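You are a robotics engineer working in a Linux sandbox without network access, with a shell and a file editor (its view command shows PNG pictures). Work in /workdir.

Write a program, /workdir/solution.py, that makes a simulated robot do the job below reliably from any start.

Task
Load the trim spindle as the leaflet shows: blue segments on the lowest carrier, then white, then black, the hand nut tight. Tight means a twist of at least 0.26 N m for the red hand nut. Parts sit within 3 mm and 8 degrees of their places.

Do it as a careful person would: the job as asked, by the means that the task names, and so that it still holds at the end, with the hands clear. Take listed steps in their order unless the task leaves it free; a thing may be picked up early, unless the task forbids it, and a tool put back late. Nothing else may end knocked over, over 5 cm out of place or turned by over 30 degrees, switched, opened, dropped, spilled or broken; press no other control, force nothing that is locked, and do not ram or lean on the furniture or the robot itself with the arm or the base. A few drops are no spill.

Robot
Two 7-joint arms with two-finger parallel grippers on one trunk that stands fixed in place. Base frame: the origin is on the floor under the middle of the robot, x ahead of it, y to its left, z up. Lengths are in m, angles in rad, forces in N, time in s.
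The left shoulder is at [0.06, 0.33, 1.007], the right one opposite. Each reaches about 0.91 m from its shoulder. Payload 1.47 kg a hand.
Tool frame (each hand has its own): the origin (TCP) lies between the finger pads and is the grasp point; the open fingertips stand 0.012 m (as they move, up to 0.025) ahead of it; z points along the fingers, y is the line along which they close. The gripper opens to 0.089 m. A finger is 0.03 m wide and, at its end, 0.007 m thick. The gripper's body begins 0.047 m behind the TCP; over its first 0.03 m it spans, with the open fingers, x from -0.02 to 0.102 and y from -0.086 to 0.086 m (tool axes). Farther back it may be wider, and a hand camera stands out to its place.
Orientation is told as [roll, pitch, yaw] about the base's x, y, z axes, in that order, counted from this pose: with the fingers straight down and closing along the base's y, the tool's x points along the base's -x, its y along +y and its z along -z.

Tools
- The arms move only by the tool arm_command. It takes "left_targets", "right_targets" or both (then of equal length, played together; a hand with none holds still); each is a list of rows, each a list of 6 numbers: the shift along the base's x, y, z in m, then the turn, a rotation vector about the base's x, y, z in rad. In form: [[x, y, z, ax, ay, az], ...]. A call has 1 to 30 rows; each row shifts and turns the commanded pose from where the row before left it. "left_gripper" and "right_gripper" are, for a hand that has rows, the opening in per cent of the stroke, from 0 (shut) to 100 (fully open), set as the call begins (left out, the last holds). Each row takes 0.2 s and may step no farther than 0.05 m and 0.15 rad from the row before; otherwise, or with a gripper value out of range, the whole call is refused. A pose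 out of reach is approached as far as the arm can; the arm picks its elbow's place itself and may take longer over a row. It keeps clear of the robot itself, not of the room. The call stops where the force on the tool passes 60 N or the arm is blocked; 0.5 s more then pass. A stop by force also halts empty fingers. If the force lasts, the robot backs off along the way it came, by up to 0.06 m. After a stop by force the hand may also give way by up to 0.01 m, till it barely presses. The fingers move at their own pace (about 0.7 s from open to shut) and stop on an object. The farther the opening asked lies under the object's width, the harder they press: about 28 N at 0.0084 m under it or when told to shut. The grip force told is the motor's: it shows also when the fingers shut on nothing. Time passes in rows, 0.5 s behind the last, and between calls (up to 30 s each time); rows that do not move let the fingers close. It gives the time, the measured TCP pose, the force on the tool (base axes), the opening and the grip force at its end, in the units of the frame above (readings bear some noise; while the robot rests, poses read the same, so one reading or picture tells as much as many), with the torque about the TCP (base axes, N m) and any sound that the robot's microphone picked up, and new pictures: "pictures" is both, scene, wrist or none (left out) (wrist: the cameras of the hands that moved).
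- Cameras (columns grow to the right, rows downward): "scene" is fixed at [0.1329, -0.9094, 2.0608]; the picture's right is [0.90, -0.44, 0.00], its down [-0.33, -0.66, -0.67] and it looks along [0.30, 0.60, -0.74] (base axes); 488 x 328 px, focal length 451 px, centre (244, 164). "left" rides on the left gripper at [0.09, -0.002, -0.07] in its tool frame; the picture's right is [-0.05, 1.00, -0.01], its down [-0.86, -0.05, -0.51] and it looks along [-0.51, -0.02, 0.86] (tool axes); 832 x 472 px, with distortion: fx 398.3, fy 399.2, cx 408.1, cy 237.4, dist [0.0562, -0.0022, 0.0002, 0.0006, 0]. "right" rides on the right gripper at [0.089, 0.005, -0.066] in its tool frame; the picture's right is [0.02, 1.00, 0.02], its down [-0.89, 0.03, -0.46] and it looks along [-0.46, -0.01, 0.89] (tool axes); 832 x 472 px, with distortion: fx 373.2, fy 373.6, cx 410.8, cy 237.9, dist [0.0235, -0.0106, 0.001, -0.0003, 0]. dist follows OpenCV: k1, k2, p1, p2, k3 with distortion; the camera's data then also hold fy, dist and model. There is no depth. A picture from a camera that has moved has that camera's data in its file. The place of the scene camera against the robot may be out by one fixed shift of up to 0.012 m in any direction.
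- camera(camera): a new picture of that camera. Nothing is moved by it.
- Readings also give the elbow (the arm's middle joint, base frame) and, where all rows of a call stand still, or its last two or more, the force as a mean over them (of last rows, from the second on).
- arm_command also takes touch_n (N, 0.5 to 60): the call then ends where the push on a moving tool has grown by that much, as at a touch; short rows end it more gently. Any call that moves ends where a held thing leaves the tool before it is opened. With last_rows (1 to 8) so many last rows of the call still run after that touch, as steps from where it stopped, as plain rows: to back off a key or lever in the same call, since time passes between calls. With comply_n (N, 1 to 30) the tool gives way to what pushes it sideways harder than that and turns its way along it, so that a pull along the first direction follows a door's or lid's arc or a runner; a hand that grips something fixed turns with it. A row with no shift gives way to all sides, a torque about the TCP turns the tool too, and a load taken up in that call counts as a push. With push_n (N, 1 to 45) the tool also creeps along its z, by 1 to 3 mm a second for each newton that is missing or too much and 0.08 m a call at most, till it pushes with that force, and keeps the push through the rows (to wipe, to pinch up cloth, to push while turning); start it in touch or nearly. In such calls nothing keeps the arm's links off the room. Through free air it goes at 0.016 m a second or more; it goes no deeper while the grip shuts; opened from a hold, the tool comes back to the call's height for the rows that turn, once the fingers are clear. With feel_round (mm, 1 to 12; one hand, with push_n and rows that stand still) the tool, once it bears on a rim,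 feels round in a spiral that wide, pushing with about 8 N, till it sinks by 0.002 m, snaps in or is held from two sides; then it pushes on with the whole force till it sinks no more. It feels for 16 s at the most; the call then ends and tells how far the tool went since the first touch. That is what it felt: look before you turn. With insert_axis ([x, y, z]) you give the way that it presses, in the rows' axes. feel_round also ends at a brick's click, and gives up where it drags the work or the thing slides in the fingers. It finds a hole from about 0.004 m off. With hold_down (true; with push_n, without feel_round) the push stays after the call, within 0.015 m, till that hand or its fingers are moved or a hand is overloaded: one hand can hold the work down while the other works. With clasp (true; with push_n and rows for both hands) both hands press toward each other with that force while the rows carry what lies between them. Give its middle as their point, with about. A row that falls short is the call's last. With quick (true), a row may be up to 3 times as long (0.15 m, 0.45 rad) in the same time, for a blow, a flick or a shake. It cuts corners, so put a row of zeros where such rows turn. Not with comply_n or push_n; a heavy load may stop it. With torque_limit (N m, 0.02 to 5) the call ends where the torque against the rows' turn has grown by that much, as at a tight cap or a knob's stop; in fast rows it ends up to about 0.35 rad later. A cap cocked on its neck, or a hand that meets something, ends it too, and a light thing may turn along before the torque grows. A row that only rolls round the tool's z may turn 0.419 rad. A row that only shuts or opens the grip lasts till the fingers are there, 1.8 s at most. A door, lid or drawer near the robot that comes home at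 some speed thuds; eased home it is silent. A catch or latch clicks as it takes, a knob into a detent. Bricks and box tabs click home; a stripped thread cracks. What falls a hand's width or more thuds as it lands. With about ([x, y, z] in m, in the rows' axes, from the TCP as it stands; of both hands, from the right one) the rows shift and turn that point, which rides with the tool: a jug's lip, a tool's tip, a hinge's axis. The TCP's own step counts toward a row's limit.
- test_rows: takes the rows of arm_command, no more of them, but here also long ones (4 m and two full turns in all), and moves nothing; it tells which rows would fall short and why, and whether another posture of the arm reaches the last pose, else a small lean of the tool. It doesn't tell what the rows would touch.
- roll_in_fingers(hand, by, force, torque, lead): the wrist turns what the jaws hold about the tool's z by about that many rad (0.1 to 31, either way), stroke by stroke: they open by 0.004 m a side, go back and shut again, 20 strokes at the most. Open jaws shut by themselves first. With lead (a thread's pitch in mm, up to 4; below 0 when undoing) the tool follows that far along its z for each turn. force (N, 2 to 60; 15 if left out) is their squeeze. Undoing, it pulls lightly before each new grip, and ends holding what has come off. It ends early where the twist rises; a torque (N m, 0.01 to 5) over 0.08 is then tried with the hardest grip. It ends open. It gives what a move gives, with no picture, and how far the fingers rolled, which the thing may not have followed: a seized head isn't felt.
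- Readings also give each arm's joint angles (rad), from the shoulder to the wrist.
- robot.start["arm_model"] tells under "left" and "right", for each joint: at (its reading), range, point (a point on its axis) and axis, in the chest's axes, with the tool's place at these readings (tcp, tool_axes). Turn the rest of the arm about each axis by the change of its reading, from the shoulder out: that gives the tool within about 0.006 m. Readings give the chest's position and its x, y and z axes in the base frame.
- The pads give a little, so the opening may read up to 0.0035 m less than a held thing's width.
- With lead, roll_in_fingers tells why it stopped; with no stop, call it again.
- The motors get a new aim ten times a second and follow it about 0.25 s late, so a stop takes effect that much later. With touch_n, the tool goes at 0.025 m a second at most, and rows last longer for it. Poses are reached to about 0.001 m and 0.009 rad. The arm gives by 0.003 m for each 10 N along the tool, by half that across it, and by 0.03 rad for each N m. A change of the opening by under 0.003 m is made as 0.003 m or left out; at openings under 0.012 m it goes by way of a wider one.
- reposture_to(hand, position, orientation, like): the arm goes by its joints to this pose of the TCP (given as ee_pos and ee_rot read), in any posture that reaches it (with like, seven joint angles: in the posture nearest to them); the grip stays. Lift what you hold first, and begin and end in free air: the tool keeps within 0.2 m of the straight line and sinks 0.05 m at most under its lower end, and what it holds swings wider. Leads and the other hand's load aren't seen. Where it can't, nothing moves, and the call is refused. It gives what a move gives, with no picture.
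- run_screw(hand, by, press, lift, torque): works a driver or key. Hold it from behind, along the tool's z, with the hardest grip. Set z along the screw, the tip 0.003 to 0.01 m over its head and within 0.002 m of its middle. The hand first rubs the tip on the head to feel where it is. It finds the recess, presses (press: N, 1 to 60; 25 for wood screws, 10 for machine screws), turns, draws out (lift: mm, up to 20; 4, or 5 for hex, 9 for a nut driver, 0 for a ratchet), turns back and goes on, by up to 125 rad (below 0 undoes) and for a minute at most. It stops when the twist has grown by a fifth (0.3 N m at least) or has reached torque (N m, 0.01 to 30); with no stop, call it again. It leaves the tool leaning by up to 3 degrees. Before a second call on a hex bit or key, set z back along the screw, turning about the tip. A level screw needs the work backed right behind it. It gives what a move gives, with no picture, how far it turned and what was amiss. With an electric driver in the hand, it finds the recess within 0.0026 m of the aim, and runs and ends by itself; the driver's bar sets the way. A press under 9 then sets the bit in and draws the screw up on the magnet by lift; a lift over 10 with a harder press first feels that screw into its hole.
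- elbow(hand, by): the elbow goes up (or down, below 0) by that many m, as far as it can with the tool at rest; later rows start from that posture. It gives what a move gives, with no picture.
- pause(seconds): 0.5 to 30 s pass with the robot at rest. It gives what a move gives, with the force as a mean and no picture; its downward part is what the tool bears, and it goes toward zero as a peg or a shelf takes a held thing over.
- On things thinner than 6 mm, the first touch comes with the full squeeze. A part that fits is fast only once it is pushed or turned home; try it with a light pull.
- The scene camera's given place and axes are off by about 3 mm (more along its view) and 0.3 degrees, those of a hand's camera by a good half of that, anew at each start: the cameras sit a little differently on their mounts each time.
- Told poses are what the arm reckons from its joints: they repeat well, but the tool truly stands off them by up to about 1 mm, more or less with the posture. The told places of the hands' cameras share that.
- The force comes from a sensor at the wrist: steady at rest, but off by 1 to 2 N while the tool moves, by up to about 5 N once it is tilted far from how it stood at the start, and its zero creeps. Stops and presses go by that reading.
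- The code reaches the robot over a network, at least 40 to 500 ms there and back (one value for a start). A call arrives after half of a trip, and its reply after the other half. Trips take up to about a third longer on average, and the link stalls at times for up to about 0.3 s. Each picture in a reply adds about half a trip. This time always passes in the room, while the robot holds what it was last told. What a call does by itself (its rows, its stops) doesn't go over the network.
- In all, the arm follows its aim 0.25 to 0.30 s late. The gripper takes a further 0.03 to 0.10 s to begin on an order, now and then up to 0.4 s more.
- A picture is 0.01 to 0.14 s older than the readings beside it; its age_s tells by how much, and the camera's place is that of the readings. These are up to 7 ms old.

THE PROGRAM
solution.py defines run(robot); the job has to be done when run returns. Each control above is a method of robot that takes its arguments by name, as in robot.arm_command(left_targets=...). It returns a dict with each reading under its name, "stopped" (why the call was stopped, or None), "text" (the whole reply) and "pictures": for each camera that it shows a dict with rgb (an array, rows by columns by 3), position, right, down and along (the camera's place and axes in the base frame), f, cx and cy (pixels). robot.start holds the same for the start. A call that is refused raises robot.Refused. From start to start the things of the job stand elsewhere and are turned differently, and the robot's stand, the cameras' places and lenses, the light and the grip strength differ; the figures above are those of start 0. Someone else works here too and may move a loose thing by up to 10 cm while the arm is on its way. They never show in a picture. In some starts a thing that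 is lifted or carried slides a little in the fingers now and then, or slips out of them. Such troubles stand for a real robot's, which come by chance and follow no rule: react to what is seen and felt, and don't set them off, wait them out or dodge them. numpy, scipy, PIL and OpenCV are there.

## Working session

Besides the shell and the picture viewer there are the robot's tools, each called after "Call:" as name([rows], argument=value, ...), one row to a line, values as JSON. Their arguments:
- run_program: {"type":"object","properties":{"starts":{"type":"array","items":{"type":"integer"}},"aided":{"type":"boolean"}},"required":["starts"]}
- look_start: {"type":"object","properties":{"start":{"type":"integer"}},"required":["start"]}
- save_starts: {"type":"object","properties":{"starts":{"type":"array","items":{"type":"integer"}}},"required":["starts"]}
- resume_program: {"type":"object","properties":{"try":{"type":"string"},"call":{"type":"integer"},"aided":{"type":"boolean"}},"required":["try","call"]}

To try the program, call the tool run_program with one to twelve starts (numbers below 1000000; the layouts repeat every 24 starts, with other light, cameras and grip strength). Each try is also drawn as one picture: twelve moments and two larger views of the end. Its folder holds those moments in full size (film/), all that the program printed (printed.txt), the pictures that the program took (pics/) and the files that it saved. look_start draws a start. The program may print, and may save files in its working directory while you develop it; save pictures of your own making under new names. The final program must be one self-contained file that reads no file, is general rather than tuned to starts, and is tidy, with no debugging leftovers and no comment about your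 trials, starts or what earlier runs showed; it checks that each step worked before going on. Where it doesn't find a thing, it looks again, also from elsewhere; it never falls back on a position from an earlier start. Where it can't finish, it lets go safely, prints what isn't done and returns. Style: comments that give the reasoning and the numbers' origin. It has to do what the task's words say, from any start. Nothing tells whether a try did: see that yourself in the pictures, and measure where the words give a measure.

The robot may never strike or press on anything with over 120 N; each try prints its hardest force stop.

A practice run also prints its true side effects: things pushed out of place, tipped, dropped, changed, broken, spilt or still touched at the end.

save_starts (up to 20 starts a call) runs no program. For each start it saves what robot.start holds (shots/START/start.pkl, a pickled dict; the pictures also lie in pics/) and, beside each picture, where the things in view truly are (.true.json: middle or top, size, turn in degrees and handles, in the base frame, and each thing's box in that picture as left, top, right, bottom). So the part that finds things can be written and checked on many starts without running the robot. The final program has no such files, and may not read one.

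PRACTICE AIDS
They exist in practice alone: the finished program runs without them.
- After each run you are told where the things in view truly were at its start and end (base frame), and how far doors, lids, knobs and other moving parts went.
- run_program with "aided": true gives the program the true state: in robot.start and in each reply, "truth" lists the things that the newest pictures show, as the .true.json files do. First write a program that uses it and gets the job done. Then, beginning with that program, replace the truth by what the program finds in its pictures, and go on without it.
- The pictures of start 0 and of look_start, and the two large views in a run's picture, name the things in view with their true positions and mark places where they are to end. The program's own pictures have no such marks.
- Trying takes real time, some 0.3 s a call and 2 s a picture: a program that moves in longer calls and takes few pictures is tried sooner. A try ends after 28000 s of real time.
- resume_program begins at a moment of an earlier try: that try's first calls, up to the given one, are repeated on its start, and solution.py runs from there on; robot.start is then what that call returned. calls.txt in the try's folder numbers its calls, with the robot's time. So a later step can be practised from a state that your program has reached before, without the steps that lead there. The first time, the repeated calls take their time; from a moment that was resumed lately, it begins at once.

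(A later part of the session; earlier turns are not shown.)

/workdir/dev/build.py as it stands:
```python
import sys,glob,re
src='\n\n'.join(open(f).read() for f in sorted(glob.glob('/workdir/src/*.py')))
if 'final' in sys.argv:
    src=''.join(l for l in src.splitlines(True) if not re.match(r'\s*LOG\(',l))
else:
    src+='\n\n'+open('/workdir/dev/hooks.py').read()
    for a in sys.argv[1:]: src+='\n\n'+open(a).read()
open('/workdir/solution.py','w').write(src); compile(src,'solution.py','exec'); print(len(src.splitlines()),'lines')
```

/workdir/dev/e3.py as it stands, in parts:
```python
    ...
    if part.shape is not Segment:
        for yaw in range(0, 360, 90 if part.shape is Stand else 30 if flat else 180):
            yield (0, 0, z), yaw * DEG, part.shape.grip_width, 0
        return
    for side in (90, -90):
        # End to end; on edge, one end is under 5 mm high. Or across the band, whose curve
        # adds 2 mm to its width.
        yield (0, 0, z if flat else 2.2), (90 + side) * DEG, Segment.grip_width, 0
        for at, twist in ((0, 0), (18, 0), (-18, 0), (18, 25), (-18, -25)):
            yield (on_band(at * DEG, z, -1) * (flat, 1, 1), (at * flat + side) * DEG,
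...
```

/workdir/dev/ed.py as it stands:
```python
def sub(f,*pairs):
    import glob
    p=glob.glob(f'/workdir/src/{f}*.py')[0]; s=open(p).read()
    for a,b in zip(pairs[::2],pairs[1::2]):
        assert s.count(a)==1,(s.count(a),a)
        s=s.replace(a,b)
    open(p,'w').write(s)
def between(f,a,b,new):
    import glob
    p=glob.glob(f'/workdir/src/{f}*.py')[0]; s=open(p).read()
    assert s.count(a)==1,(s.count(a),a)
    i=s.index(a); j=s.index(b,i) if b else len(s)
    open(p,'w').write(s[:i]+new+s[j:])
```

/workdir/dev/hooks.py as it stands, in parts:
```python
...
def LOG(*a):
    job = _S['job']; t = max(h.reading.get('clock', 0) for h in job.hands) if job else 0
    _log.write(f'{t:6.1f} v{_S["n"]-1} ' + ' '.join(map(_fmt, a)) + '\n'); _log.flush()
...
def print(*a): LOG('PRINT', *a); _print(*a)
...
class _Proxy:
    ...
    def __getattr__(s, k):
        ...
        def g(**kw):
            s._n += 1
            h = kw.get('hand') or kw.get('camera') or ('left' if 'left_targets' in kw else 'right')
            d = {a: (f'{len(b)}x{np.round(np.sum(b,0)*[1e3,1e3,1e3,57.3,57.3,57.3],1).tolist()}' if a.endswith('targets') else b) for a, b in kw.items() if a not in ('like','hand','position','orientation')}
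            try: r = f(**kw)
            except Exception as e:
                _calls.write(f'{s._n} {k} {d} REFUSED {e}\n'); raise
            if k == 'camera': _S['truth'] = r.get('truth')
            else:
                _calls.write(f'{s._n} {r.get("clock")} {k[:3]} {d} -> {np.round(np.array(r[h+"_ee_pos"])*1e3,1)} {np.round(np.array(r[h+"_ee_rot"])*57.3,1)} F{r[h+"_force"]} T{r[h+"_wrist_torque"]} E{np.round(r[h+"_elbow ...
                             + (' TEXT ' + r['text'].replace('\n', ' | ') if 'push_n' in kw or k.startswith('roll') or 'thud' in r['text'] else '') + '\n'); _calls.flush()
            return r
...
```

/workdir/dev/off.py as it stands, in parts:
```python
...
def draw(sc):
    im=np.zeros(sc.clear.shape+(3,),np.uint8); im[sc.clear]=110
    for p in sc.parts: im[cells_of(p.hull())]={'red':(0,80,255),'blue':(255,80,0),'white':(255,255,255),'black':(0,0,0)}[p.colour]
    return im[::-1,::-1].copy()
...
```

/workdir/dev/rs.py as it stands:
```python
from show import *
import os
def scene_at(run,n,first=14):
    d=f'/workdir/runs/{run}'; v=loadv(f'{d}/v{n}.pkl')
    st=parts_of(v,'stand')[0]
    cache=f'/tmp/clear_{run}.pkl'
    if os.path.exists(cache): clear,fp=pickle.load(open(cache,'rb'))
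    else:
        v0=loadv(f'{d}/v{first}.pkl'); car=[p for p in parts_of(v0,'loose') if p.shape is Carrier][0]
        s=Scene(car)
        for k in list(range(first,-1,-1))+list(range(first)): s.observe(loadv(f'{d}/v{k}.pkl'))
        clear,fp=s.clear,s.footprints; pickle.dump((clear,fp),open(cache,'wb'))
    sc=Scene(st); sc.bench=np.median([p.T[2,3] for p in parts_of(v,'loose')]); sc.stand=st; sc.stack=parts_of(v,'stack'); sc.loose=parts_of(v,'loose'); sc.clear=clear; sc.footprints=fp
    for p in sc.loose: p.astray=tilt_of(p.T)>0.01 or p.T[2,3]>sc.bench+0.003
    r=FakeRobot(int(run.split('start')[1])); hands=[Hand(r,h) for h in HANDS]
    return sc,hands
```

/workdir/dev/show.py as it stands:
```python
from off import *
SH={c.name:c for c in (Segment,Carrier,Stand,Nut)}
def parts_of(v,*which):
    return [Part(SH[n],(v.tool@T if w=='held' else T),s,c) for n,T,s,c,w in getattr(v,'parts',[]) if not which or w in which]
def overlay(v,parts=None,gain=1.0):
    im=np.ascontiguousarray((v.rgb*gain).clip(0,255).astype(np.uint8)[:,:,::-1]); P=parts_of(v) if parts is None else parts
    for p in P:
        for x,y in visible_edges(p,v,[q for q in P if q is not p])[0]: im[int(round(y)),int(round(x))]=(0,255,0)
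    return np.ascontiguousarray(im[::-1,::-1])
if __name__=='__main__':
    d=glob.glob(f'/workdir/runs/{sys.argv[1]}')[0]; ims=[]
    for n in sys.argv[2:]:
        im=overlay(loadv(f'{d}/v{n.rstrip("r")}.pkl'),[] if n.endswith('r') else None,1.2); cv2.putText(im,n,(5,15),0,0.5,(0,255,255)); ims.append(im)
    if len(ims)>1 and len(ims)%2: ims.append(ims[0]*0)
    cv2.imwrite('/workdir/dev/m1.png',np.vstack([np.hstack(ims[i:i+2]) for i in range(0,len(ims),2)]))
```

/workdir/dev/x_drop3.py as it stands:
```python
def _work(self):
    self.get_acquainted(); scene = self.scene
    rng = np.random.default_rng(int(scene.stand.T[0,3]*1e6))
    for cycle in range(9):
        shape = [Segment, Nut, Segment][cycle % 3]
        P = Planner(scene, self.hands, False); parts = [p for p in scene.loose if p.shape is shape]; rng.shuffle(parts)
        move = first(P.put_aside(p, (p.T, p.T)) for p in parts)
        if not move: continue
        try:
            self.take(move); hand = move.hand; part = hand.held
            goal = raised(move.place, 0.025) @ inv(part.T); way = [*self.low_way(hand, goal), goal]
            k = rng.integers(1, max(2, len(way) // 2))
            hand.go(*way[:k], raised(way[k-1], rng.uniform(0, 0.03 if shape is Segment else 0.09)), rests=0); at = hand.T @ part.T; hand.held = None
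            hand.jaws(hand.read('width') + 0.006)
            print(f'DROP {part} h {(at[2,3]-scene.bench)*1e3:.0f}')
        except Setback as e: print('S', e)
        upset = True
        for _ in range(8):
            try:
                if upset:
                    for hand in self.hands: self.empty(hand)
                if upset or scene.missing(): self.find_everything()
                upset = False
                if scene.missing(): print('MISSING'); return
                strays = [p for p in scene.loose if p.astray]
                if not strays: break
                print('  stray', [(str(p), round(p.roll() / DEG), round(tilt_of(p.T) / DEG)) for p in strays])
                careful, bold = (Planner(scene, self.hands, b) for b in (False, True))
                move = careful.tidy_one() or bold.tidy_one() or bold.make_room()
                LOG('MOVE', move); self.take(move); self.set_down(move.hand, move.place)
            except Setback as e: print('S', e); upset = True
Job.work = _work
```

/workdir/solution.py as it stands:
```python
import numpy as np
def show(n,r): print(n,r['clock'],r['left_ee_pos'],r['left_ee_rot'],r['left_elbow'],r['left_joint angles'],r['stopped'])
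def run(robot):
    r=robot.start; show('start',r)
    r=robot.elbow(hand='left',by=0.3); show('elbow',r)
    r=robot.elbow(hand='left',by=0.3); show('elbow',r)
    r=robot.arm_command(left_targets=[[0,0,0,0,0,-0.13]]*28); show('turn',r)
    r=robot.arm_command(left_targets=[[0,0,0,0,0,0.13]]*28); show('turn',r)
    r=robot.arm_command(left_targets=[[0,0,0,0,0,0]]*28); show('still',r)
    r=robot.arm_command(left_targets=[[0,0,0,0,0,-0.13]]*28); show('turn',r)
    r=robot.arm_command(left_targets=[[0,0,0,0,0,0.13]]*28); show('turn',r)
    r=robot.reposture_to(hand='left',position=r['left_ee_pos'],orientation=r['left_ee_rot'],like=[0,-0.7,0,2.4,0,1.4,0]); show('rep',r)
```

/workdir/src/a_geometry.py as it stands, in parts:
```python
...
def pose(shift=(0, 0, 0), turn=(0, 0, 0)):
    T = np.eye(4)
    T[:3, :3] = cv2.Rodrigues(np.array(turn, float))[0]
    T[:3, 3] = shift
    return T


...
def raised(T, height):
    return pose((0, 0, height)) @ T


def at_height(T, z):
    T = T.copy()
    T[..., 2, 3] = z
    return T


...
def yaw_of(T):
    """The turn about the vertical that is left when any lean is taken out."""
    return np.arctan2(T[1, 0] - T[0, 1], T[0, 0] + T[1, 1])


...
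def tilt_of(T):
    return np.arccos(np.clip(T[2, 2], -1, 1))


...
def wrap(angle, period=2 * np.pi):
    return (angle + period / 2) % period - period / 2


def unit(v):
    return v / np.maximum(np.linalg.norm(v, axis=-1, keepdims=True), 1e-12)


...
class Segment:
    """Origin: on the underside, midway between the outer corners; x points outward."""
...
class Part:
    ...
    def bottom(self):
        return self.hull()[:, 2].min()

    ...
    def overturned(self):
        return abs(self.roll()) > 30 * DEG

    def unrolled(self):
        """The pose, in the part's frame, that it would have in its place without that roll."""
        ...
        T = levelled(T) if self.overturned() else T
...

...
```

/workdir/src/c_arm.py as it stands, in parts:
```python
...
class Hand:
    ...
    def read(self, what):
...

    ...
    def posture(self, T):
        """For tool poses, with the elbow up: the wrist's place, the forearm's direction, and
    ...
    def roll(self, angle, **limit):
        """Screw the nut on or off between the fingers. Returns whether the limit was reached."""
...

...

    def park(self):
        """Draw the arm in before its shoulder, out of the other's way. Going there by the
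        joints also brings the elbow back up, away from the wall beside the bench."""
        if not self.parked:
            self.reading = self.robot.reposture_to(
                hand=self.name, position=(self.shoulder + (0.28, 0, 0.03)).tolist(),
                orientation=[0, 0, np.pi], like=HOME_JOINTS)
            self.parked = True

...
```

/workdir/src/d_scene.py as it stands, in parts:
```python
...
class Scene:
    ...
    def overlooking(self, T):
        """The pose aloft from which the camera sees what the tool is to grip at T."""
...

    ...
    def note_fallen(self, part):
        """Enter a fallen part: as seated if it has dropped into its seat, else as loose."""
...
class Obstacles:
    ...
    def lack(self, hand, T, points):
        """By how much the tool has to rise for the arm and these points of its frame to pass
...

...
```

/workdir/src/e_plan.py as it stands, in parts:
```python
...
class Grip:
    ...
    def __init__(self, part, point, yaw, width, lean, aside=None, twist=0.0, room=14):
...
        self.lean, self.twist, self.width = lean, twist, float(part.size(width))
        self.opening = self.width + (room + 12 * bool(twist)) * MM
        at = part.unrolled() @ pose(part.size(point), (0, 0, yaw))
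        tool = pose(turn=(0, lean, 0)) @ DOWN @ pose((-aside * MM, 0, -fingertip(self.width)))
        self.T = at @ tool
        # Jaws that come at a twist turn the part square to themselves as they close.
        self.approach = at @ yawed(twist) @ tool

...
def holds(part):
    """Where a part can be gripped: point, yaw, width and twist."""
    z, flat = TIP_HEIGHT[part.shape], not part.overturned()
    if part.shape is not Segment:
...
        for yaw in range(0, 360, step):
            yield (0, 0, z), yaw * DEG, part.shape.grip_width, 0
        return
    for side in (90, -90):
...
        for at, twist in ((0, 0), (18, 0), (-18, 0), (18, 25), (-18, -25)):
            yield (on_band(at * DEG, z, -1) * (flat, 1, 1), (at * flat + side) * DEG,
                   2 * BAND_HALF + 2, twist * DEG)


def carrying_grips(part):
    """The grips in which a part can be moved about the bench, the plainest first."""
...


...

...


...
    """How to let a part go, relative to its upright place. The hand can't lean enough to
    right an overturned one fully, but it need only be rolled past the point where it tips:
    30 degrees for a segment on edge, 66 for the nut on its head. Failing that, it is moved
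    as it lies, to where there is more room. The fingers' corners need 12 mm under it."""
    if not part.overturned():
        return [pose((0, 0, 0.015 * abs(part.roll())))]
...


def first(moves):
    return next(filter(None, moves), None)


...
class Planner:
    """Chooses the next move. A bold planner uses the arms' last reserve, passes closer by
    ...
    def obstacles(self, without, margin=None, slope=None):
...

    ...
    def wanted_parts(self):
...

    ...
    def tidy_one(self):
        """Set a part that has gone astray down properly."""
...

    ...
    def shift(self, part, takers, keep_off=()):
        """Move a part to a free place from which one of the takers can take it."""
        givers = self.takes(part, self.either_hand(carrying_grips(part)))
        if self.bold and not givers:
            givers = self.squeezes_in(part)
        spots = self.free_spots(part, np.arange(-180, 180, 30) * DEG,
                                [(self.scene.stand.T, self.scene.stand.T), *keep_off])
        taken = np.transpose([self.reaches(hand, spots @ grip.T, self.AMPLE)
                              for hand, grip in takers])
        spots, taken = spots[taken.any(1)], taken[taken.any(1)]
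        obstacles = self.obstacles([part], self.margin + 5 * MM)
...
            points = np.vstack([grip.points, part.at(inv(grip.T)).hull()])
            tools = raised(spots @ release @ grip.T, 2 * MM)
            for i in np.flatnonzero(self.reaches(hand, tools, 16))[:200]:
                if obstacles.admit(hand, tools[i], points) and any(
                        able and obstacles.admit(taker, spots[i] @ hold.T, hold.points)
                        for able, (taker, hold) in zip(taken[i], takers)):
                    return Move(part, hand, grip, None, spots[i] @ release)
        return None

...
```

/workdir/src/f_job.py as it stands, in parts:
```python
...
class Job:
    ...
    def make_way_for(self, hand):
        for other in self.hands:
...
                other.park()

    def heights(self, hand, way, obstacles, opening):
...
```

Call:
resume_program(try="023_start11", call=198, aided=true)

```text
start 11: the program ran to its end; ended at 707 s after 8 calls; force stops 0; side effects: none; picture: runs/024_start11/film.png
truly, at the start (base frame, m): spindle stand middle [0.719, 0.183, 0.803], turned -82.0 degrees; trim carrier middle [0.544, 0.257, 0.755], turned -97.0 degrees; blue trim segment middle [0.725, -0.033, 0.745], turned 61.0 degrees; blue trim segment middle [0.802, -0.093, 0.745], turned -125.0 degrees; blue trim segment middle [0.699, -0.184, 0.745], turned 132.0 degrees; blue trim segment middle [0.684, -0.092, 0.745], turned 129.0 degrees; trim carrier middle [0.704, 0.364, 0.755], turned -75.0 degrees; white trim segment middle [0.586, -0.067, 0.745], turned -86.0 degrees; white trim segment middle [0.742, 0.041, 0.745], turned -117.0 degrees; white trim segment middle [0.642, -0.207, 0.745], turned -58.0 degrees;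 white trim segment middle [0.532, 0.0, 0.745], turned 127.0 degrees; trim carrier middle [0.602, 0.497, 0.755], turned -59.0 degrees; black trim segment middle [0.545, -0.131, 0.745], turned -93.0 degrees; black trim segment middle [0.607, 0.053, 0.745], turned -90.0 degrees; black trim segment middle [0.663, 0.033, 0.745], turned 90.0 degrees; black trim segment middle [0.616, 0.135, 0.745], turned 117.0 degrees
truly, at the end (base frame, m): spindle stand middle [0.719, 0.183, 0.803], turned -82.0 degrees; trim carrier middle [0.544, 0.257, 0.755], turned -97.0 degrees; blue trim segment middle [0.725, -0.033, 0.745], turned 61.0 degrees; blue trim segment middle [0.802, -0.093, 0.745], turned -125.0 degrees; blue trim segment middle [0.662, -0.139, 0.745], turned -124.0 degrees; blue trim segment middle [0.684, -0.092, 0.745], turned 129.0 degrees; trim carrier middle [0.704, 0.364, 0.755], turned -75.0 degrees; white trim segment middle [0.586, -0.067, 0.745], turned -86.0 degrees; white trim segment middle [0.742, 0.041, 0.745], turned -117.0 degrees; white trim segment middle [0.642, -0.207, 0.745], turned -58.0 degrees; white trim segment middle [0.599, -0.143, 0.745], turned 56.0 degrees; trim carrier middle [0.602, 0.497, 0.755], turned -59.0 degrees; black trim segment middle [0.545, -0.131, 0.745], turned -93.0 degrees; black trim segment middle [0.607, 0.053, 0.745], turned -90.0 degrees; black trim segment middle [0.663, 0.033, 0.745], turned 90.0 degrees; black trim segment middle [0.629, 0.178, 0.745], turned 124.0 degrees
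start 667.3 [0.5534, 0.0043, 0.907] [0.054, 0.0, -2.71] [0.3061, 0.3668, 1.1699] [2.786, -0.941, -1.787, 1.604, -0.934, 1.323, 1.546] None
elbow 668.9 [0.5541, 0.0033, 0.9068] [0.054, 0.0, -2.71] [0.2531, 0.309, 1.2331] [3.049, -0.579, -2.304, 1.644, -0.45, 1.079, 1.29] None
elbow 670.0 [0.5534, 0.0039, 0.9067] [0.054, 0.0, -2.71] [0.252, 0.3091, 1.2328] [3.044, -0.578, -2.302, 1.648, -0.45, 1.077, 1.292] None
turn 676.4 [0.5535, 0.004, 0.9068] [0.052, 0.0, -0.07] [0.3261, 0.3509, 1.1402] [2.866, -1.08, -1.682, 1.487, -1.096, 1.559, -2.042] None
turn 682.8 [0.5535, 0.0041, 0.9068] [0.049, -0.001, -2.709] [0.2701, 0.329, 1.2179] [2.93, -0.679, -2.119, 1.628, -0.602, 1.143, 1.379] None
still 689.3 [0.5536, 0.0039, 0.9069] [0.049, -0.002, -2.712] [0.2701, 0.329, 1.2179] [2.93, -0.679, -2.117, 1.628, -0.604, 1.143, 1.377] None
turn 695.7 [0.5535, 0.0035, 0.9065] [0.054, 0.0, -0.07] [0.325, 0.35, 1.141] [2.869, -1.077, -1.688, 1.485, -1.093, 1.557, -2.044] None
turn 702.2 [0.5533, 0.004, 0.907] [0.053, 0.002, -2.712] [0.2691, 0.3291, 1.2189] [2.93, -0.674, -2.121, 1.634, -0.6, 1.136, 1.375] None
rep 706.4 [0.5529, 0.0039, 0.9069] [0.051, 0.003, -2.714] [0.1989, 0.2359, 1.2529] [0.606, 0.424, -0.035, 1.667, 0.047, 1.007, 0.977] None
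```

```bash
cd /workdir/dev; sed -i 's/ E{np.round(r\[h+"_elbow"\],2).tolist()}/ E{np.round(r[h+"_elbow"],2).tolist()} Q{np.round(r[h+"_joint angles"],2).tolist()}/' hooks.py; cat > e6.py <<'EOF'
from ed import *
between('e','def releases(part):','def first(moves):','''def off_upright(part, T):
    """How far a part in this pose is from standing properly. A segment's two faces are alike."""
    return abs(wrap(tilt_of(T), np.pi)) if part.shape is Segment else tilt_of(T)


def releases(part, grip):
    """How to let a part go, relative to its upright place. The hand can't lean enough to
    right an overturned one fully, but it need only be rolled past the point where it tips:
    30 degrees for a segment on edge, 66 for the nut on its head. Failing that, it is moved
    as it lies, to where there is more room. The fingers' corners need 12 mm under it."""
    if not part.overturned():
        return [pose((0, 0, 0.015 * abs(part.roll())))]
    lying = inv(part.unrolled())
    turn = 50 * DEG if part.shape is Segment else min(80 * DEG, tilt_of(lying) - 20 * DEG)
    rolled = [pose(turn=angle * (lying @ grip.T)[:3, 1]) @ lying for angle in (turn, -turn)]
    return [raised(T, max(0.012, -part.at(T).bottom())) for T in rolled
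            if off_upright(part, T) < off_upright(part, lying) - turn / 2] + [lying]


''')
sub('e','''        for release, (hand, grip) in product(releases(part), givers):
''','''        ways = [(release, hand, grip) for hand, grip in givers for release in releases(part, grip)]
        for release, hand, grip in sorted(ways, key=lambda way: round(off_upright(part, way[0]), 1)):
''',
'''        for yaw in range(0, 360, 90 if part.shape is Stand else 30 if flat else 180):
''','''        step = 90 if part.shape is Stand else 180 if abs(np.sin(part.roll())) > 0.5 else 30
        for yaw in range(0, 360, step):
''',
'''        # End to end; on edge, one end is under 5 mm high. Or across the band, whose curve
        # adds 2 mm to its width.
        yield (0, 0, z if flat else 2.2), (90 + side) * DEG, Segment.grip_width, 0
''','''        # End to end; on its round back, one end is under 5 mm high. Or across the band,
        # whose curve adds 2 mm to its width.
        yield (0, 0, z if flat or part.roll() < 0 else 2.2), (90 + side) * DEG, Segment.grip_width, 0
''',
'''        if aside is None:               # the tips' low corner may dip 2.8 mm under the point
            aside = -np.sign(lean) * max(0, 15 - 2.8 / max(abs(np.sin(lean)), 0.01))
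''','''        if aside is None:               # the tips' low corner dips a little under the point
            dip = min(2.8, point[2] - 2.2)
            aside = -np.sign(lean) * max(0, 15 - dip / max(abs(np.sin(lean)), 0.01))
''')
sub('c','''    def park(self):
''','''    def splayed(self):
        """Whether the elbow has crept out to the side, as it does when the arm works far off."""
        ahead = unit((self.T[:3, 3] - self.shoulder) * (1, 1, 0))
        return abs(np.cross(ahead, self.read("elbow") - self.shoulder)[2]) > 0.12

    def park(self):
''')
sub('f','''        for other in self.hands:
            if other is not hand:
                other.park()
''','''        for other in self.hands:
            if other is not hand or hand.splayed() and not hand.held:
                LOG("splayed", hand.name) if other is hand else 0
                other.park()
''')
EOF
python e6.py; cat > t6.py <<'EOF'
from rs import *
for run,n,t,r,sh,col in (('023_start11',46,[547,8,760],[0,178,0],Nut,'red'),('023_start7',39,[509.2,363.4,753.3],[-.1,-174,-23.2],Nut,'red'),('023_start0',66,[792.4,94.9,747.9],[-3.5,-91.7,1.6],Segment,'white'),('022_start4',215,[527.5,-144.4,740.7],[8.2,89.8,4.3],Segment,'blue'),('023_start11',46,[547,8,757],[0,90,0],Nut,'red'),('023_start11',46,[547,8,749],[0,55,0],Nut,'red')):
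    sc,hands=scene_at(run,n); p=Part(sh,pose(np.array(t)*MM,np.array(r)*DEG),sc.scale,col); sc.note_fallen(p); t=time.time()
    m=Planner(sc,hands,False).tidy_one() or Planner(sc,hands,True).tidy_one()
    print(run,f'{time.time()-t:.0f}s',m and (m.hand.name,round(m.grip.lean/DEG),round(m.grip.width*1e3),m.place[:3,3],round(tilt_of(m.place)/DEG),round(180-tilt_of(m.place@m.grip.T)/DEG)))
EOF
OMP_NUM_THREADS=1 python t6.py
```

```text
023_start11 1s ('left', -22, 37, array([0.531, 0.062, 0.76 ]), 99, 58)
023_start7 1s ('left', 48, 35, array([0.508, 0.358, 0.747]), 85, 32)
023_start0 0s ('left', 20, 62, array([0.564, 0.128, 0.76 ]), 142, 70)
022_start4 0s ('left', 0, 67, array([ 0.539, -0.143,  0.745]), 40, 50)
023_start11 1s ('left', 0, 37, array([0.536, 0.066, 0.759]), 178, 0)
023_start11 3s ('left', -10, 37, array([ 0.522, -0.061,  0.76 ]), 98, 70)
```

```bash
cd /workdir/dev; cat > e7.py <<'EOF'
from ed import *
between('e','def releases(part, grip):','def first(moves):','''def rightings(part, grip):
    """Ways to let an overturned part go, relative to its upright place. The hand can't lean
    enough to right it fully, but it need only be rolled past the point where it tips: 30
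    degrees for a segment on edge, 66 for the nut on its head. The fingers' corners need
    12 mm under it."""
    lying = inv(part.unrolled())
    turn = 50 * DEG if part.shape is Segment else min(80 * DEG, tilt_of(lying) - 20 * DEG)
    for angle in (turn, -turn) * part.overturned():
        T = pose(turn=angle * (lying @ grip.T)[:3, 1]) @ lying
        if (off_upright(part, T) < off_upright(part, lying) - turn / 2
                and tilt_of(T @ grip.T @ DOWN) < 62 * DEG):
            yield raised(T, max(0.012, -part.at(T).bottom()))


''')
sub('e','''        ways = [(release, hand, grip) for hand, grip in givers for release in releases(part, grip)]
        for release, hand, grip in sorted(ways, key=lambda way: round(off_upright(part, way[0]), 1)):
''','''        # What can't be righted from where it lies is moved as it is, to where there is more room.
        plain = inv(part.unrolled()) if part.overturned() else pose((0, 0, 0.015 * abs(part.roll())))
        ways = [(hand, grip, release) for hand, grip in givers for release in rightings(part, grip)]
        for hand, grip, release in ways + [(hand, grip, plain) for hand, grip in givers]:
''')
sub('a','return abs(self.roll()) > 30 * DEG','return bool(abs(self.roll()) > 30 * DEG)')
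EOF
python e7.py; sed -i 's/sc.note_fallen(p); t=/sc.loose=[q for q in sc.loose if not q.astray]; sc.note_fallen(p); t=/' t6.py; OMP_NUM_THREADS=1 python t6.py; sed -i 's/for cycle in range(9)/for cycle in range(6)/; s/for _ in range(8):/for _ in range(6):/; s/rng.uniform(0, 0.03 if shape is Segment else 0.09)/rng.uniform(0, 0.03) + 0.06 * (shape is Nut)/' x_drop3.py; cat >> x_drop3.py <<'EOF'
EOF
python - <<'EOF'
s=open('/workdir/dev/x_drop3.py').read()
s=s.replace("            except Setback as e: print('S', e); upset = True\n","            except Setback as e: print('S', e); upset = True\n        else: return print('GAVE UP')\n")
open('/workdir/dev/x_drop3.py','w').write(s)
EOF
python build.py
```

```text
023_start11 0s ('left', -20, 37, array([0.552, 0.038, 0.761]), 102, 60)
023_start7 0s ('left', -20, 35, array([0.516, 0.304, 0.755]), 115, 60)
023_start0 0s ('left', 20, 62, array([0.584, 0.134, 0.75 ]), 42, 30)
022_start4 0s ('left', 0, 67, array([ 0.539, -0.143,  0.745]), 40, 50)
023_start11 0s ('left', 0, 37, array([0.542, 0.002, 0.757]), 90, 0)
023_start11 0s ('left', 0, 37, array([0.539, 0.002, 0.754]), 20, 35)
2115 lines
```

Call:
run_program(starts=[12,13,21,22,11,7], aided=true)

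```text
start 12: the program ran to its end; ended at 1193 s after 400 calls; force stops 0; side effects: none; picture: runs/025_start12/film.png
truly, at the start (base frame, m): spindle stand middle [0.676, 0.219, 0.795], turned -79.0 degrees; trim carrier middle [0.555, 0.33, 0.749], turned -98.0 degrees; blue trim segment middle [0.568, 0.121, 0.739], turned -69.0 degrees; blue trim segment middle [0.626, 0.061, 0.739], turned -81.0 degrees; blue trim segment middle [0.523, 0.059, 0.739], turned 64.0 degrees; blue trim segment middle [0.7, 0.041, 0.739], turned 104.0 degrees; trim carrier middle [0.706, 0.4, 0.749], turned -102.0 degrees; white trim segment middle [0.841, -0.052, 0.739], turned 97.0 degrees; white trim segment middle [0.539, -0.114, 0.739], turned 116.0 degrees; white trim segment middle [0.72, -0.159, 0.739], turned 126.0 degrees; white trim segment middle [0.652, -0.04, 0.739], turned -62.0 degrees; trim carrier middle [0.732, 0.545, 0.749], turned -35.0 degrees; black trim segment middle [0.733, 0.07, 0.739], turned 88.0 degrees; black trim segment middle [0.595, -0.166, 0.739], turned -53.0 degrees; black trim segment middle [0.754, -0.022, 0.739], turned 38.0 degrees; black trim segment middle [0.586, -0.019, 0.739], turned 93.0 degrees
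truly, at the end (base frame, m): spindle stand middle [0.648, 0.234, 0.795], turned -55.0 degrees; trim carrier middle [0.648, 0.234, 0.765], turned -144.0 degrees; blue trim segment middle [0.674, 0.198, 0.759], turned -144.0 degrees; blue trim segment middle [0.613, 0.208, 0.759], turned 126.0 degrees; trim carrier middle [0.648, 0.234, 0.796], turned -145.0 degrees; white trim segment middle [0.611, 0.209, 0.791], turned 124.0 degrees; white trim segment middle [0.673, 0.198, 0.791], turned -145.0 degrees; trim carrier middle [0.648, 0.234, 0.828], turned -56.0 degrees; black trim segment middle [0.672, 0.198, 0.823], turned -145.0 degrees; black trim segment middle [0.684, 0.259, 0.823], turned -55.0 degrees; black trim segment middle [0.623, 0.271, 0.823], turned 34.0 degrees; black trim segment middle [0.611, 0.209, 0.823], turned 124.0 degrees; red hand nut middle [0.648, 0.234, 0.854], turned 99.0 degrees; runner block middle [0.604, -0.327, 0.743], turned -135.0 degrees; bench cleaner bottle middle [0.522, 0.647, 0.845], turned -100.0 degrees
Setback: the white segment slipped out of the fingers.
The spindle is loaded and its nut is tight.

start 13: the program ran to its end; ended at 1192 s after 421 calls; force stops 0; side effects: none; picture: runs/025_start13/film.png
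truly, at the start (base frame, m): spindle stand middle [0.719, 0.034, 0.792], turned -89.0 degrees; trim carrier middle [0.611, 0.182, 0.748], turned -112.0 degrees; blue trim segment middle [0.686, -0.085, 0.739], turned 72.0 degrees; blue trim segment middle [0.747, -0.351, 0.739], turned -72.0 degrees; blue trim segment middle [0.565, -0.172, 0.739], turned 99.0 degrees; blue trim segment middle [0.729, -0.135, 0.739], turned -67.0 degrees; trim carrier middle [0.748, 0.185, 0.748], turned -83.0 degrees; white trim segment middle [0.659, -0.295, 0.739], turned 66.0 degrees; white trim segment middle [0.564, 0.064, 0.739], turned -48.0 degrees; white trim segment middle [0.537, -0.251, 0.739], turned -97.0 degrees; white trim segment middle [0.717, -0.231, 0.739], turned -112.0 degrees; trim carrier middle [0.868, 0.315, 0.748], turned -96.0 degrees; black trim segment middle [0.627, -0.179, 0.739], turned -93.0 degrees; black trim segment middle [0.561, -0.331, 0.739], turned -73.0 degrees; black trim segment middle [0.488, -0.201, 0.739], turned 56.0 degrees; black trim segment middle [0.62, -0.086, 0.739], turned -87.0 degrees
truly, at the end (base frame, m): spindle stand middle [0.605, 0.04, 0.792], turned -152.0 degrees; trim carrier middle [0.604, 0.04, 0.763], turned 118.0 degrees; trim carrier middle [0.604, 0.04, 0.793], turned -152.0 degrees; trim carrier middle [0.604, 0.04, 0.822], turned -152.0 degrees; black trim segment middle [0.569, 0.02, 0.817], turned 118.0 degrees; black trim segment middle [0.585, 0.075, 0.817], turned 28.0 degrees; black trim segment middle [0.641, 0.059, 0.817], turned -62.0 degrees; black trim segment middle [0.623, 0.003, 0.817], turned -152.0 degrees; red hand nut middle [0.605, 0.04, 0.847], turned -29.0 degrees; runner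 block middle [0.518, -0.412, 0.744], turned -119.0 degrees; end stop middle [0.577, -0.505, 0.744], turned -101.0 degrees
The spindle is loaded and its nut is tight.

start 21: the program ran to its end; ended at 908 s after 366 calls; force stops 0; side effects: none; picture: runs/025_start21/film.png
truly, at the start (base frame, m): spindle stand middle [0.687, 0.233, 0.811], turned -64.0 degrees; trim carrier middle [0.559, 0.359, 0.764], turned -80.0 degrees; blue trim segment middle [0.569, -0.077, 0.755], turned -67.0 degrees; blue trim segment middle [0.546, 0.085, 0.755], turned -81.0 degrees; blue trim segment middle [0.874, -0.06, 0.755], turned 71.0 degrees; blue trim segment middle [0.717, -0.18, 0.755], turned -101.0 degrees; trim carrier middle [0.704, 0.37, 0.764], turned -102.0 degrees; white trim segment middle [0.556, 0.009, 0.755], turned -114.0 degrees; white trim segment middle [0.638, -0.155, 0.755], turned -117.0 degrees; white trim segment middle [0.722, 0.083, 0.755], turned 93.0 degrees; white trim segment middle [0.781, 0.022, 0.755], turned -126.0 degrees; trim carrier middle [0.651, 0.544, 0.764], turned -58.0 degrees; black trim segment middle [0.632, 0.066, 0.755], turned -95.0 degrees; black trim segment middle [0.669, -0.028, 0.755], turned -66.0 degrees; black trim segment middle [0.768, 0.105, 0.755], turned -85.0 degrees; black trim segment middle [0.704, -0.018, 0.755], turned -80.0 degrees
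truly, at the end (base frame, m): spindle stand middle [0.646, 0.251, 0.811], turned -50.0 degrees; trim carrier middle [0.646, 0.251, 0.78], turned -51.0 degrees; blue trim segment middle [0.68, 0.28, 0.775], turned -50.0 degrees; blue trim segment middle [0.674, 0.217, 0.775], turned -140.0 degrees; blue trim segment middle [0.874, -0.06, 0.755], turned 71.0 degrees; blue trim segment middle [0.618, 0.286, 0.775], turned 38.0 degrees; trim carrier middle [0.697, 0.402, 0.764], turned -102.0 degrees; white trim segment middle [0.556, 0.009, 0.755], turned -114.0 degrees; white trim segment middle [0.638, -0.155, 0.755], turned -117.0 degrees; white trim segment middle [0.663, -0.094, 0.755], turned 3.0 degrees; white trim segment middle [0.6, -0.062, 0.755], turned -126.0 degrees; trim carrier middle [0.651, 0.544, 0.764], turned -58.0 degrees; black trim segment middle [0.632, 0.066, 0.755], turned -95.0 degrees; black trim segment middle [0.713, -0.158, 0.755], turned 143.0 degrees; black trim segment middle [0.6, 0.018, 0.755], turned -84.0 degrees; black trim segment middle [0.567, 0.099, 0.755], turned -80.0 degrees
Setback: the left arm fell short.
Stopped: too many tries have brought nothing. Not done: putting on 1 x blue segment, putting on 2 x carrier, putting on 4 x white segment, putting on 4 x black segment, putting on 1 x nut, tightening the nut.

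start 22: the program ran to its end; ended at 1237 s after 465 calls; force stops 0; side effects: none; picture: runs/025_start22/film.png
truly, at the start (base frame, m): spindle stand middle [0.723, 0.206, 0.789], turned -88.0 degrees; trim carrier middle [0.58, 0.391, 0.746], turned -72.0 degrees; blue trim segment middle [0.57, 0.0, 0.737], turned -112.0 degrees; blue trim segment middle [0.729, -0.063, 0.737], turned -86.0 degrees; blue trim segment middle [0.713, 0.078, 0.737], turned -85.0 degrees; blue trim segment middle [0.751, 0.085, 0.737], turned -88.0 degrees; trim carrier middle [0.731, 0.388, 0.746], turned -82.0 degrees; white trim segment middle [0.574, -0.112, 0.737], turned -56.0 degrees; white trim segment middle [0.599, 0.065, 0.737], turned -86.0 degrees; white trim segment middle [0.671, -0.005, 0.737], turned -73.0 degrees; white trim segment middle [0.801, -0.101, 0.737], turned 61.0 degrees; trim carrier middle [0.683, 0.562, 0.746], turned -81.0 degrees; black trim segment middle [0.609, -0.019, 0.737], turned -95.0 degrees; black trim segment middle [0.632, -0.14, 0.737], turned -36.0 degrees; black trim segment middle [0.627, 0.123, 0.737], turned -67.0 degrees; black trim segment middle [0.815, 0.003, 0.737], turned 75.0 degrees
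truly, at the end (base frame, m): spindle stand middle [0.641, 0.229, 0.789], turned -112.0 degrees; trim carrier middle [0.641, 0.229, 0.761], turned -113.0 degrees; blue trim segment middle [0.624, 0.191, 0.756], turned 156.0 degrees; trim carrier middle [0.641, 0.228, 0.79], turned -112.0 degrees; white trim segment middle [0.625, 0.191, 0.785], turned 158.0 degrees; trim carrier middle [0.641, 0.228, 0.82], turned 157.0 degrees; black trim segment middle [0.678, 0.213, 0.815], turned -113.0 degrees; black trim segment middle [0.656, 0.266, 0.815], turned -22.0 degrees; black trim segment middle [0.625, 0.191, 0.815], turned 158.0 degrees; black trim segment middle [0.603, 0.244, 0.815], turned 68.0 degrees; red hand nut middle [0.641, 0.229, 0.844], turned 136.0 degrees
The spindle is loaded and its nut is tight.

start 11: the program ran to its end; ended at 1208 s after 394 calls; force stops 0; side effects: none; picture: runs/025_start11/film.png
truly, at the start (base frame, m): spindle stand middle [0.719, 0.183, 0.803], turned -82.0 degrees; trim carrier middle [0.544, 0.257, 0.755], turned -97.0 degrees; blue trim segment middle [0.725, -0.033, 0.745], turned 61.0 degrees; blue trim segment middle [0.802, -0.093, 0.745], turned -125.0 degrees; blue trim segment middle [0.699, -0.184, 0.745], turned 132.0 degrees; blue trim segment middle [0.684, -0.092, 0.745], turned 129.0 degrees; trim carrier middle [0.704, 0.364, 0.755], turned -75.0 degrees; white trim segment middle [0.586, -0.067, 0.745], turned -86.0 degrees; white trim segment middle [0.742, 0.041, 0.745], turned -117.0 degrees; white trim segment middle [0.642, -0.207, 0.745], turned -58.0 degrees; white trim segment middle [0.532, 0.0, 0.745], turned 127.0 degrees; trim carrier middle [0.602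, 0.497, 0.755], turned -59.0 degrees; black trim segment middle [0.545, -0.131, 0.745], turned -93.0 degrees; black trim segment middle [0.607, 0.053, 0.745], turned -90.0 degrees; black trim segment middle [0.663, 0.033, 0.745], turned 90.0 degrees; black trim segment middle [0.616, 0.135, 0.745], turned 117.0 degrees
truly, at the end (base frame, m): spindle stand middle [0.64, 0.233, 0.803], turned -59.0 degrees; trim carrier middle [0.64, 0.233, 0.771], turned -150.0 degrees; blue trim segment middle [0.602, 0.211, 0.766], turned 119.0 degrees; blue trim segment middle [0.663, 0.194, 0.766], turned -150.0 degrees; trim carrier middle [0.641, 0.233, 0.804], turned -59.0 degrees; white trim segment middle [0.602, 0.21, 0.798], turned 121.0 degrees; white trim segment middle [0.663, 0.194, 0.798], turned -150.0 degrees; trim carrier middle [0.64, 0.233, 0.836], turned -59.0 degrees; black trim segment middle [0.679, 0.255, 0.831], turned -59.0 degrees; black trim segment middle [0.664, 0.194, 0.831], turned -149.0 degrees; black trim segment middle [0.602, 0.21, 0.831], turned 121.0 degrees; black trim segment middle [0.617, 0.271, 0.831], turned 31.0 degrees; red hand nut middle [0.64, 0.233, 0.863], turned 174.0 degrees
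The spindle is loaded and its nut is tight.

start 7: the program ran to its end; ended at 1544 s after 640 calls; force stops 0; side effects: none; picture: runs/025_start7/film.png
truly, at the start (base frame, m): spindle stand middle [0.642, 0.295, 0.79], turned -75.0 degrees; trim carrier middle [0.479, 0.428, 0.746], turned -81.0 degrees; blue trim segment middle [0.664, 0.034, 0.737], turned -74.0 degrees; blue trim segment middle [0.718, -0.091, 0.737], turned -61.0 degrees; blue trim segment middle [0.666, 0.167, 0.737], turned -79.0 degrees; blue trim segment middle [0.787, 0.221, 0.737], turned -81.0 degrees; trim carrier middle [0.681, 0.433, 0.746], turned -82.0 degrees; white trim segment middle [0.612, 0.009, 0.737], turned -74.0 degrees; white trim segment middle [0.713, 0.032, 0.737], turned 106.0 degrees; white trim segment middle [0.741, -0.044, 0.737], turned 96.0 degrees; white trim segment middle [0.722, 0.166, 0.737], turned -77.0 degrees; trim carrier middle [0.616, 0.604, 0.746], turned -89.0 degrees; black trim segment middle [0.571, 0.078, 0.737], turned 133.0 degrees; black trim segment middle [0.623, 0.141, 0.737], turned -76.0 degrees; black trim segment middle [0.778, 0.051, 0.737], turned -50.0 degrees; black trim segment middle [0.564, 0.006, 0.737], turned 118.0 degrees
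truly, at the end (base frame, m): spindle stand middle [0.64, 0.29, 0.79], turned -44.0 degrees; trim carrier middle [0.641, 0.29, 0.791], turned -134.0 degrees; blue trim segment middle [0.613, 0.258, 0.756], turned 139.0 degrees; trim carrier middle [0.64, 0.29, 0.761], turned -131.0 degrees; white trim segment middle [0.611, 0.259, 0.786], turned 136.0 degrees; trim carrier middle [0.641, 0.289, 0.821], turned -134.0 degrees; black trim segment middle [0.612, 0.26, 0.816], turned 136.0 degrees; black trim segment middle [0.67, 0.319, 0.816], turned -44.0 degrees; black trim segment middle [0.611, 0.319, 0.816], turned 46.0 degrees; black trim segment middle [0.671, 0.261, 0.816], turned -134.0 degrees; red hand nut middle [0.554, 0.28, 0.74], turned -77.0 degrees
Setback: the fingers have no proper hold of the carrier.
Setback: the right arm fell short.
Setback: the right arm fell short.
Setback: the right arm fell short.
Setback: the right arm fell short.
Setback: the right arm fell short.
Setback: the right arm fell short.
Setback: the right arm fell short.
Setback: the right arm fell short.
Setback: the right arm fell short.
Setback: the right arm fell short.
Setback: the right arm fell short.
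Setback: the right arm fell short.
Setback: the right arm fell short.
Setback: the right arm fell short.
Setback: the right arm fell short.
Setback: the right arm fell short.
Setback: the right arm fell short.
Setback: the right arm fell short.
Setback: the right arm fell short.
Setback: the right arm fell short.
Setback: the right arm fell short.
Stopped: too many tries have brought nothing. Not done: putting on 1 x nut, tightening the nut.
```

```bash
cd /workdir; grep -n -m1 -B9 -A3 "fell short" runs/025_start7/log.txt | cut -c1-150; echo; grep -n -m1 -B4 -A1 "fell short" runs/025_start21/log.txt | cut -c1-150; grep -c splayed runs/025*/log.txt; grep -h twists runs/025*/log.txt; grep -h "short" runs/025_start{11,12,13,22}/log.txt; cd dev; cat > t5.py <<'EOF'
from rs import *
run='025_start21'; n=len(glob.glob(f'/workdir/runs/{run}/v*.pkl'))-2
sc,hands=scene_at(run,n); cv2.imwrite('m1.png',cv2.resize(draw(sc)[20:400,30:650],None,fx=1.6,fy=1.6))
P=Planner(sc,hands,True); p=P.wanted_parts()[0]; ob=P.obstacles([p]); print(p.T[:3,3],yaw_of(p.T)/DEG)
for g in carrying_grips(p):
    T=p.T@g.approach
    for h in hands:
        way=np.array([sc.overlooking(T), at_height(T, sc.aloft), T]); w,f,r=h.posture(way); d=np.linalg.norm(w-h.shoulder,axis=1)
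        if d.max()<0.68: print(h.name,round(g.lean/DEG),round(g.twist/DEG),round(g.width*1e3),d,np.round(np.arccos((f*way[:,:3,2]).sum(1))/DEG),r.round(1),round(ob.lack(h,T,g.points)*1e3))
EOF
OMP_NUM_THREADS=1 python t5.py
```

```text
155- 875.1 v85 way 34 0.2954 [ 50  59  68  68  68  68  85 106 123 125 139 125]
156- 891.7 v86 held black segment [0.58 0.56] [-1.2 -0.2  0.3]mm [-0.  -0.3  0. ]deg
157- 891.7 v86 track 0.6651 [-0.4  0.1 -0.1]mm [0.  0.  0.2]deg
158- 895.8 v86 down black segment True [-0.1  0.5  0.3]mm [-0.3 -0.2 -0.2]deg
159- 897.8 v87 track 0.7425 [-0.6  0.2  0.1]mm [ 0.   0.  -0.1]deg
160- 897.8 v87 seated black segment 0.7269 [-0.3 -0.4 -0. ]mm [ 0.2 -2.4 -0. ]deg
161- 899.0 v87 MOVE nut at [0.554, 0.28] 0 right lean 48 w 35 tw 0 -> [0.536, 0.258] 0
162- 907.2 v87 short [  1.9  53.3 -18.5]mm [ 0.1 -4.2 -0.2]deg
163- 908.1 v87 short [  1.9  53.5 -18.4]mm [ 0.1 -4.2 -0.3]deg
164: 908.1 v87 PRINT Setback: the right arm fell short.
165- 928.5 v92 MOVE nut at [0.553, 0.279] 0 right lean 48 w 35 tw 0 -> [0.536, 0.258] 0
166- 937.7 v92 short [  1.7  51.5 -18.2]mm [-0.1 -4.5  0.2]deg
167- 938.6 v92 short [  1.7  51.7 -18. ]mm [ 0.1 -4.4  0.2]deg

4- 104.4 v13 felt 0.7486 0.9992 -0.0004
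5- 104.4 v13 MOVE stand at [0.688, 0.231] 27 left lean 0 w 12 tw 0 -> [0.64, 0.234] 40
6- 125.9 v14 short [ -8.9  -4.8 -10. ]mm [ 2.2 -1.5 -0. ]deg
7- 127.3 v14 short [ -3.   -3.4 -11. ]mm [ 0.8 -0.8 -0.1]deg
8: 128.5 v14 PRINT Setback: the left arm fell short.
9- 134.8 v15 MOVE carrier at [0.703, 0.37] 78 left lean 0 w 30 tw 0 -> [0.696, 0.402] 78
runs/025_start11/log.txt:0
runs/025_start12/log.txt:1
runs/025_start13/log.txt:1
runs/025_start21/log.txt:0
runs/025_start22/log.txt:1
runs/025_start7/log.txt:0
1203.0 v89 twists [0.35 0.42 0.5 ]
1188.9 v91 twists [0.29 0.38 0.41]
1188.1 v97 twists [0.06 0.22 0.18 0.17 0.12 0.09 0.04 0.24 0.3  0.38 0.39]
1179.6 v94 twists [ 0.23  0.27  0.22  0.25  0.29  0.25  0.21  0.31  0.34  0.27  0.22  0.18  0.14 -0.04]
1208.1 v95 twists [ 0.28  0.26  0.27  0.08  0.16  0.17  0.22  0.14  0.12 -0.07  0.02  0.21  0.36  0.34]
1232.4 v96 twists [0.05 0.09 0.27 0.31 0.29 0.29 0.19 0.36 0.38 0.44]
[ 0.874 -0.06   0.749] 160.75333359393488
left 48 0 63 [0.605 0.662 0.673] [13. 31. 20.] [0.5 0.2 0.3] 42
right 48 0 63 [0.617 0.652 0.658] [43. 51. 43.] [-1.4 -1.1 -1.3] 42
right 48 0 13 [0.613 0.651 0.658] [38. 48. 39.] [1.3 1.  1.2] -3
right 35 -25 13 [0.617 0.661 0.661] [33. 49. 37.] [0.3 0.2 0.3] -3
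right -35 -25 13 [0.617 0.661 0.661] [33. 49. 37.] [-2.8 -2.9 -2.9] -3
right 48 -25 13 [0.584 0.624 0.639] [11. 18. 12.] [1.1 0.5 0.8] -3
```

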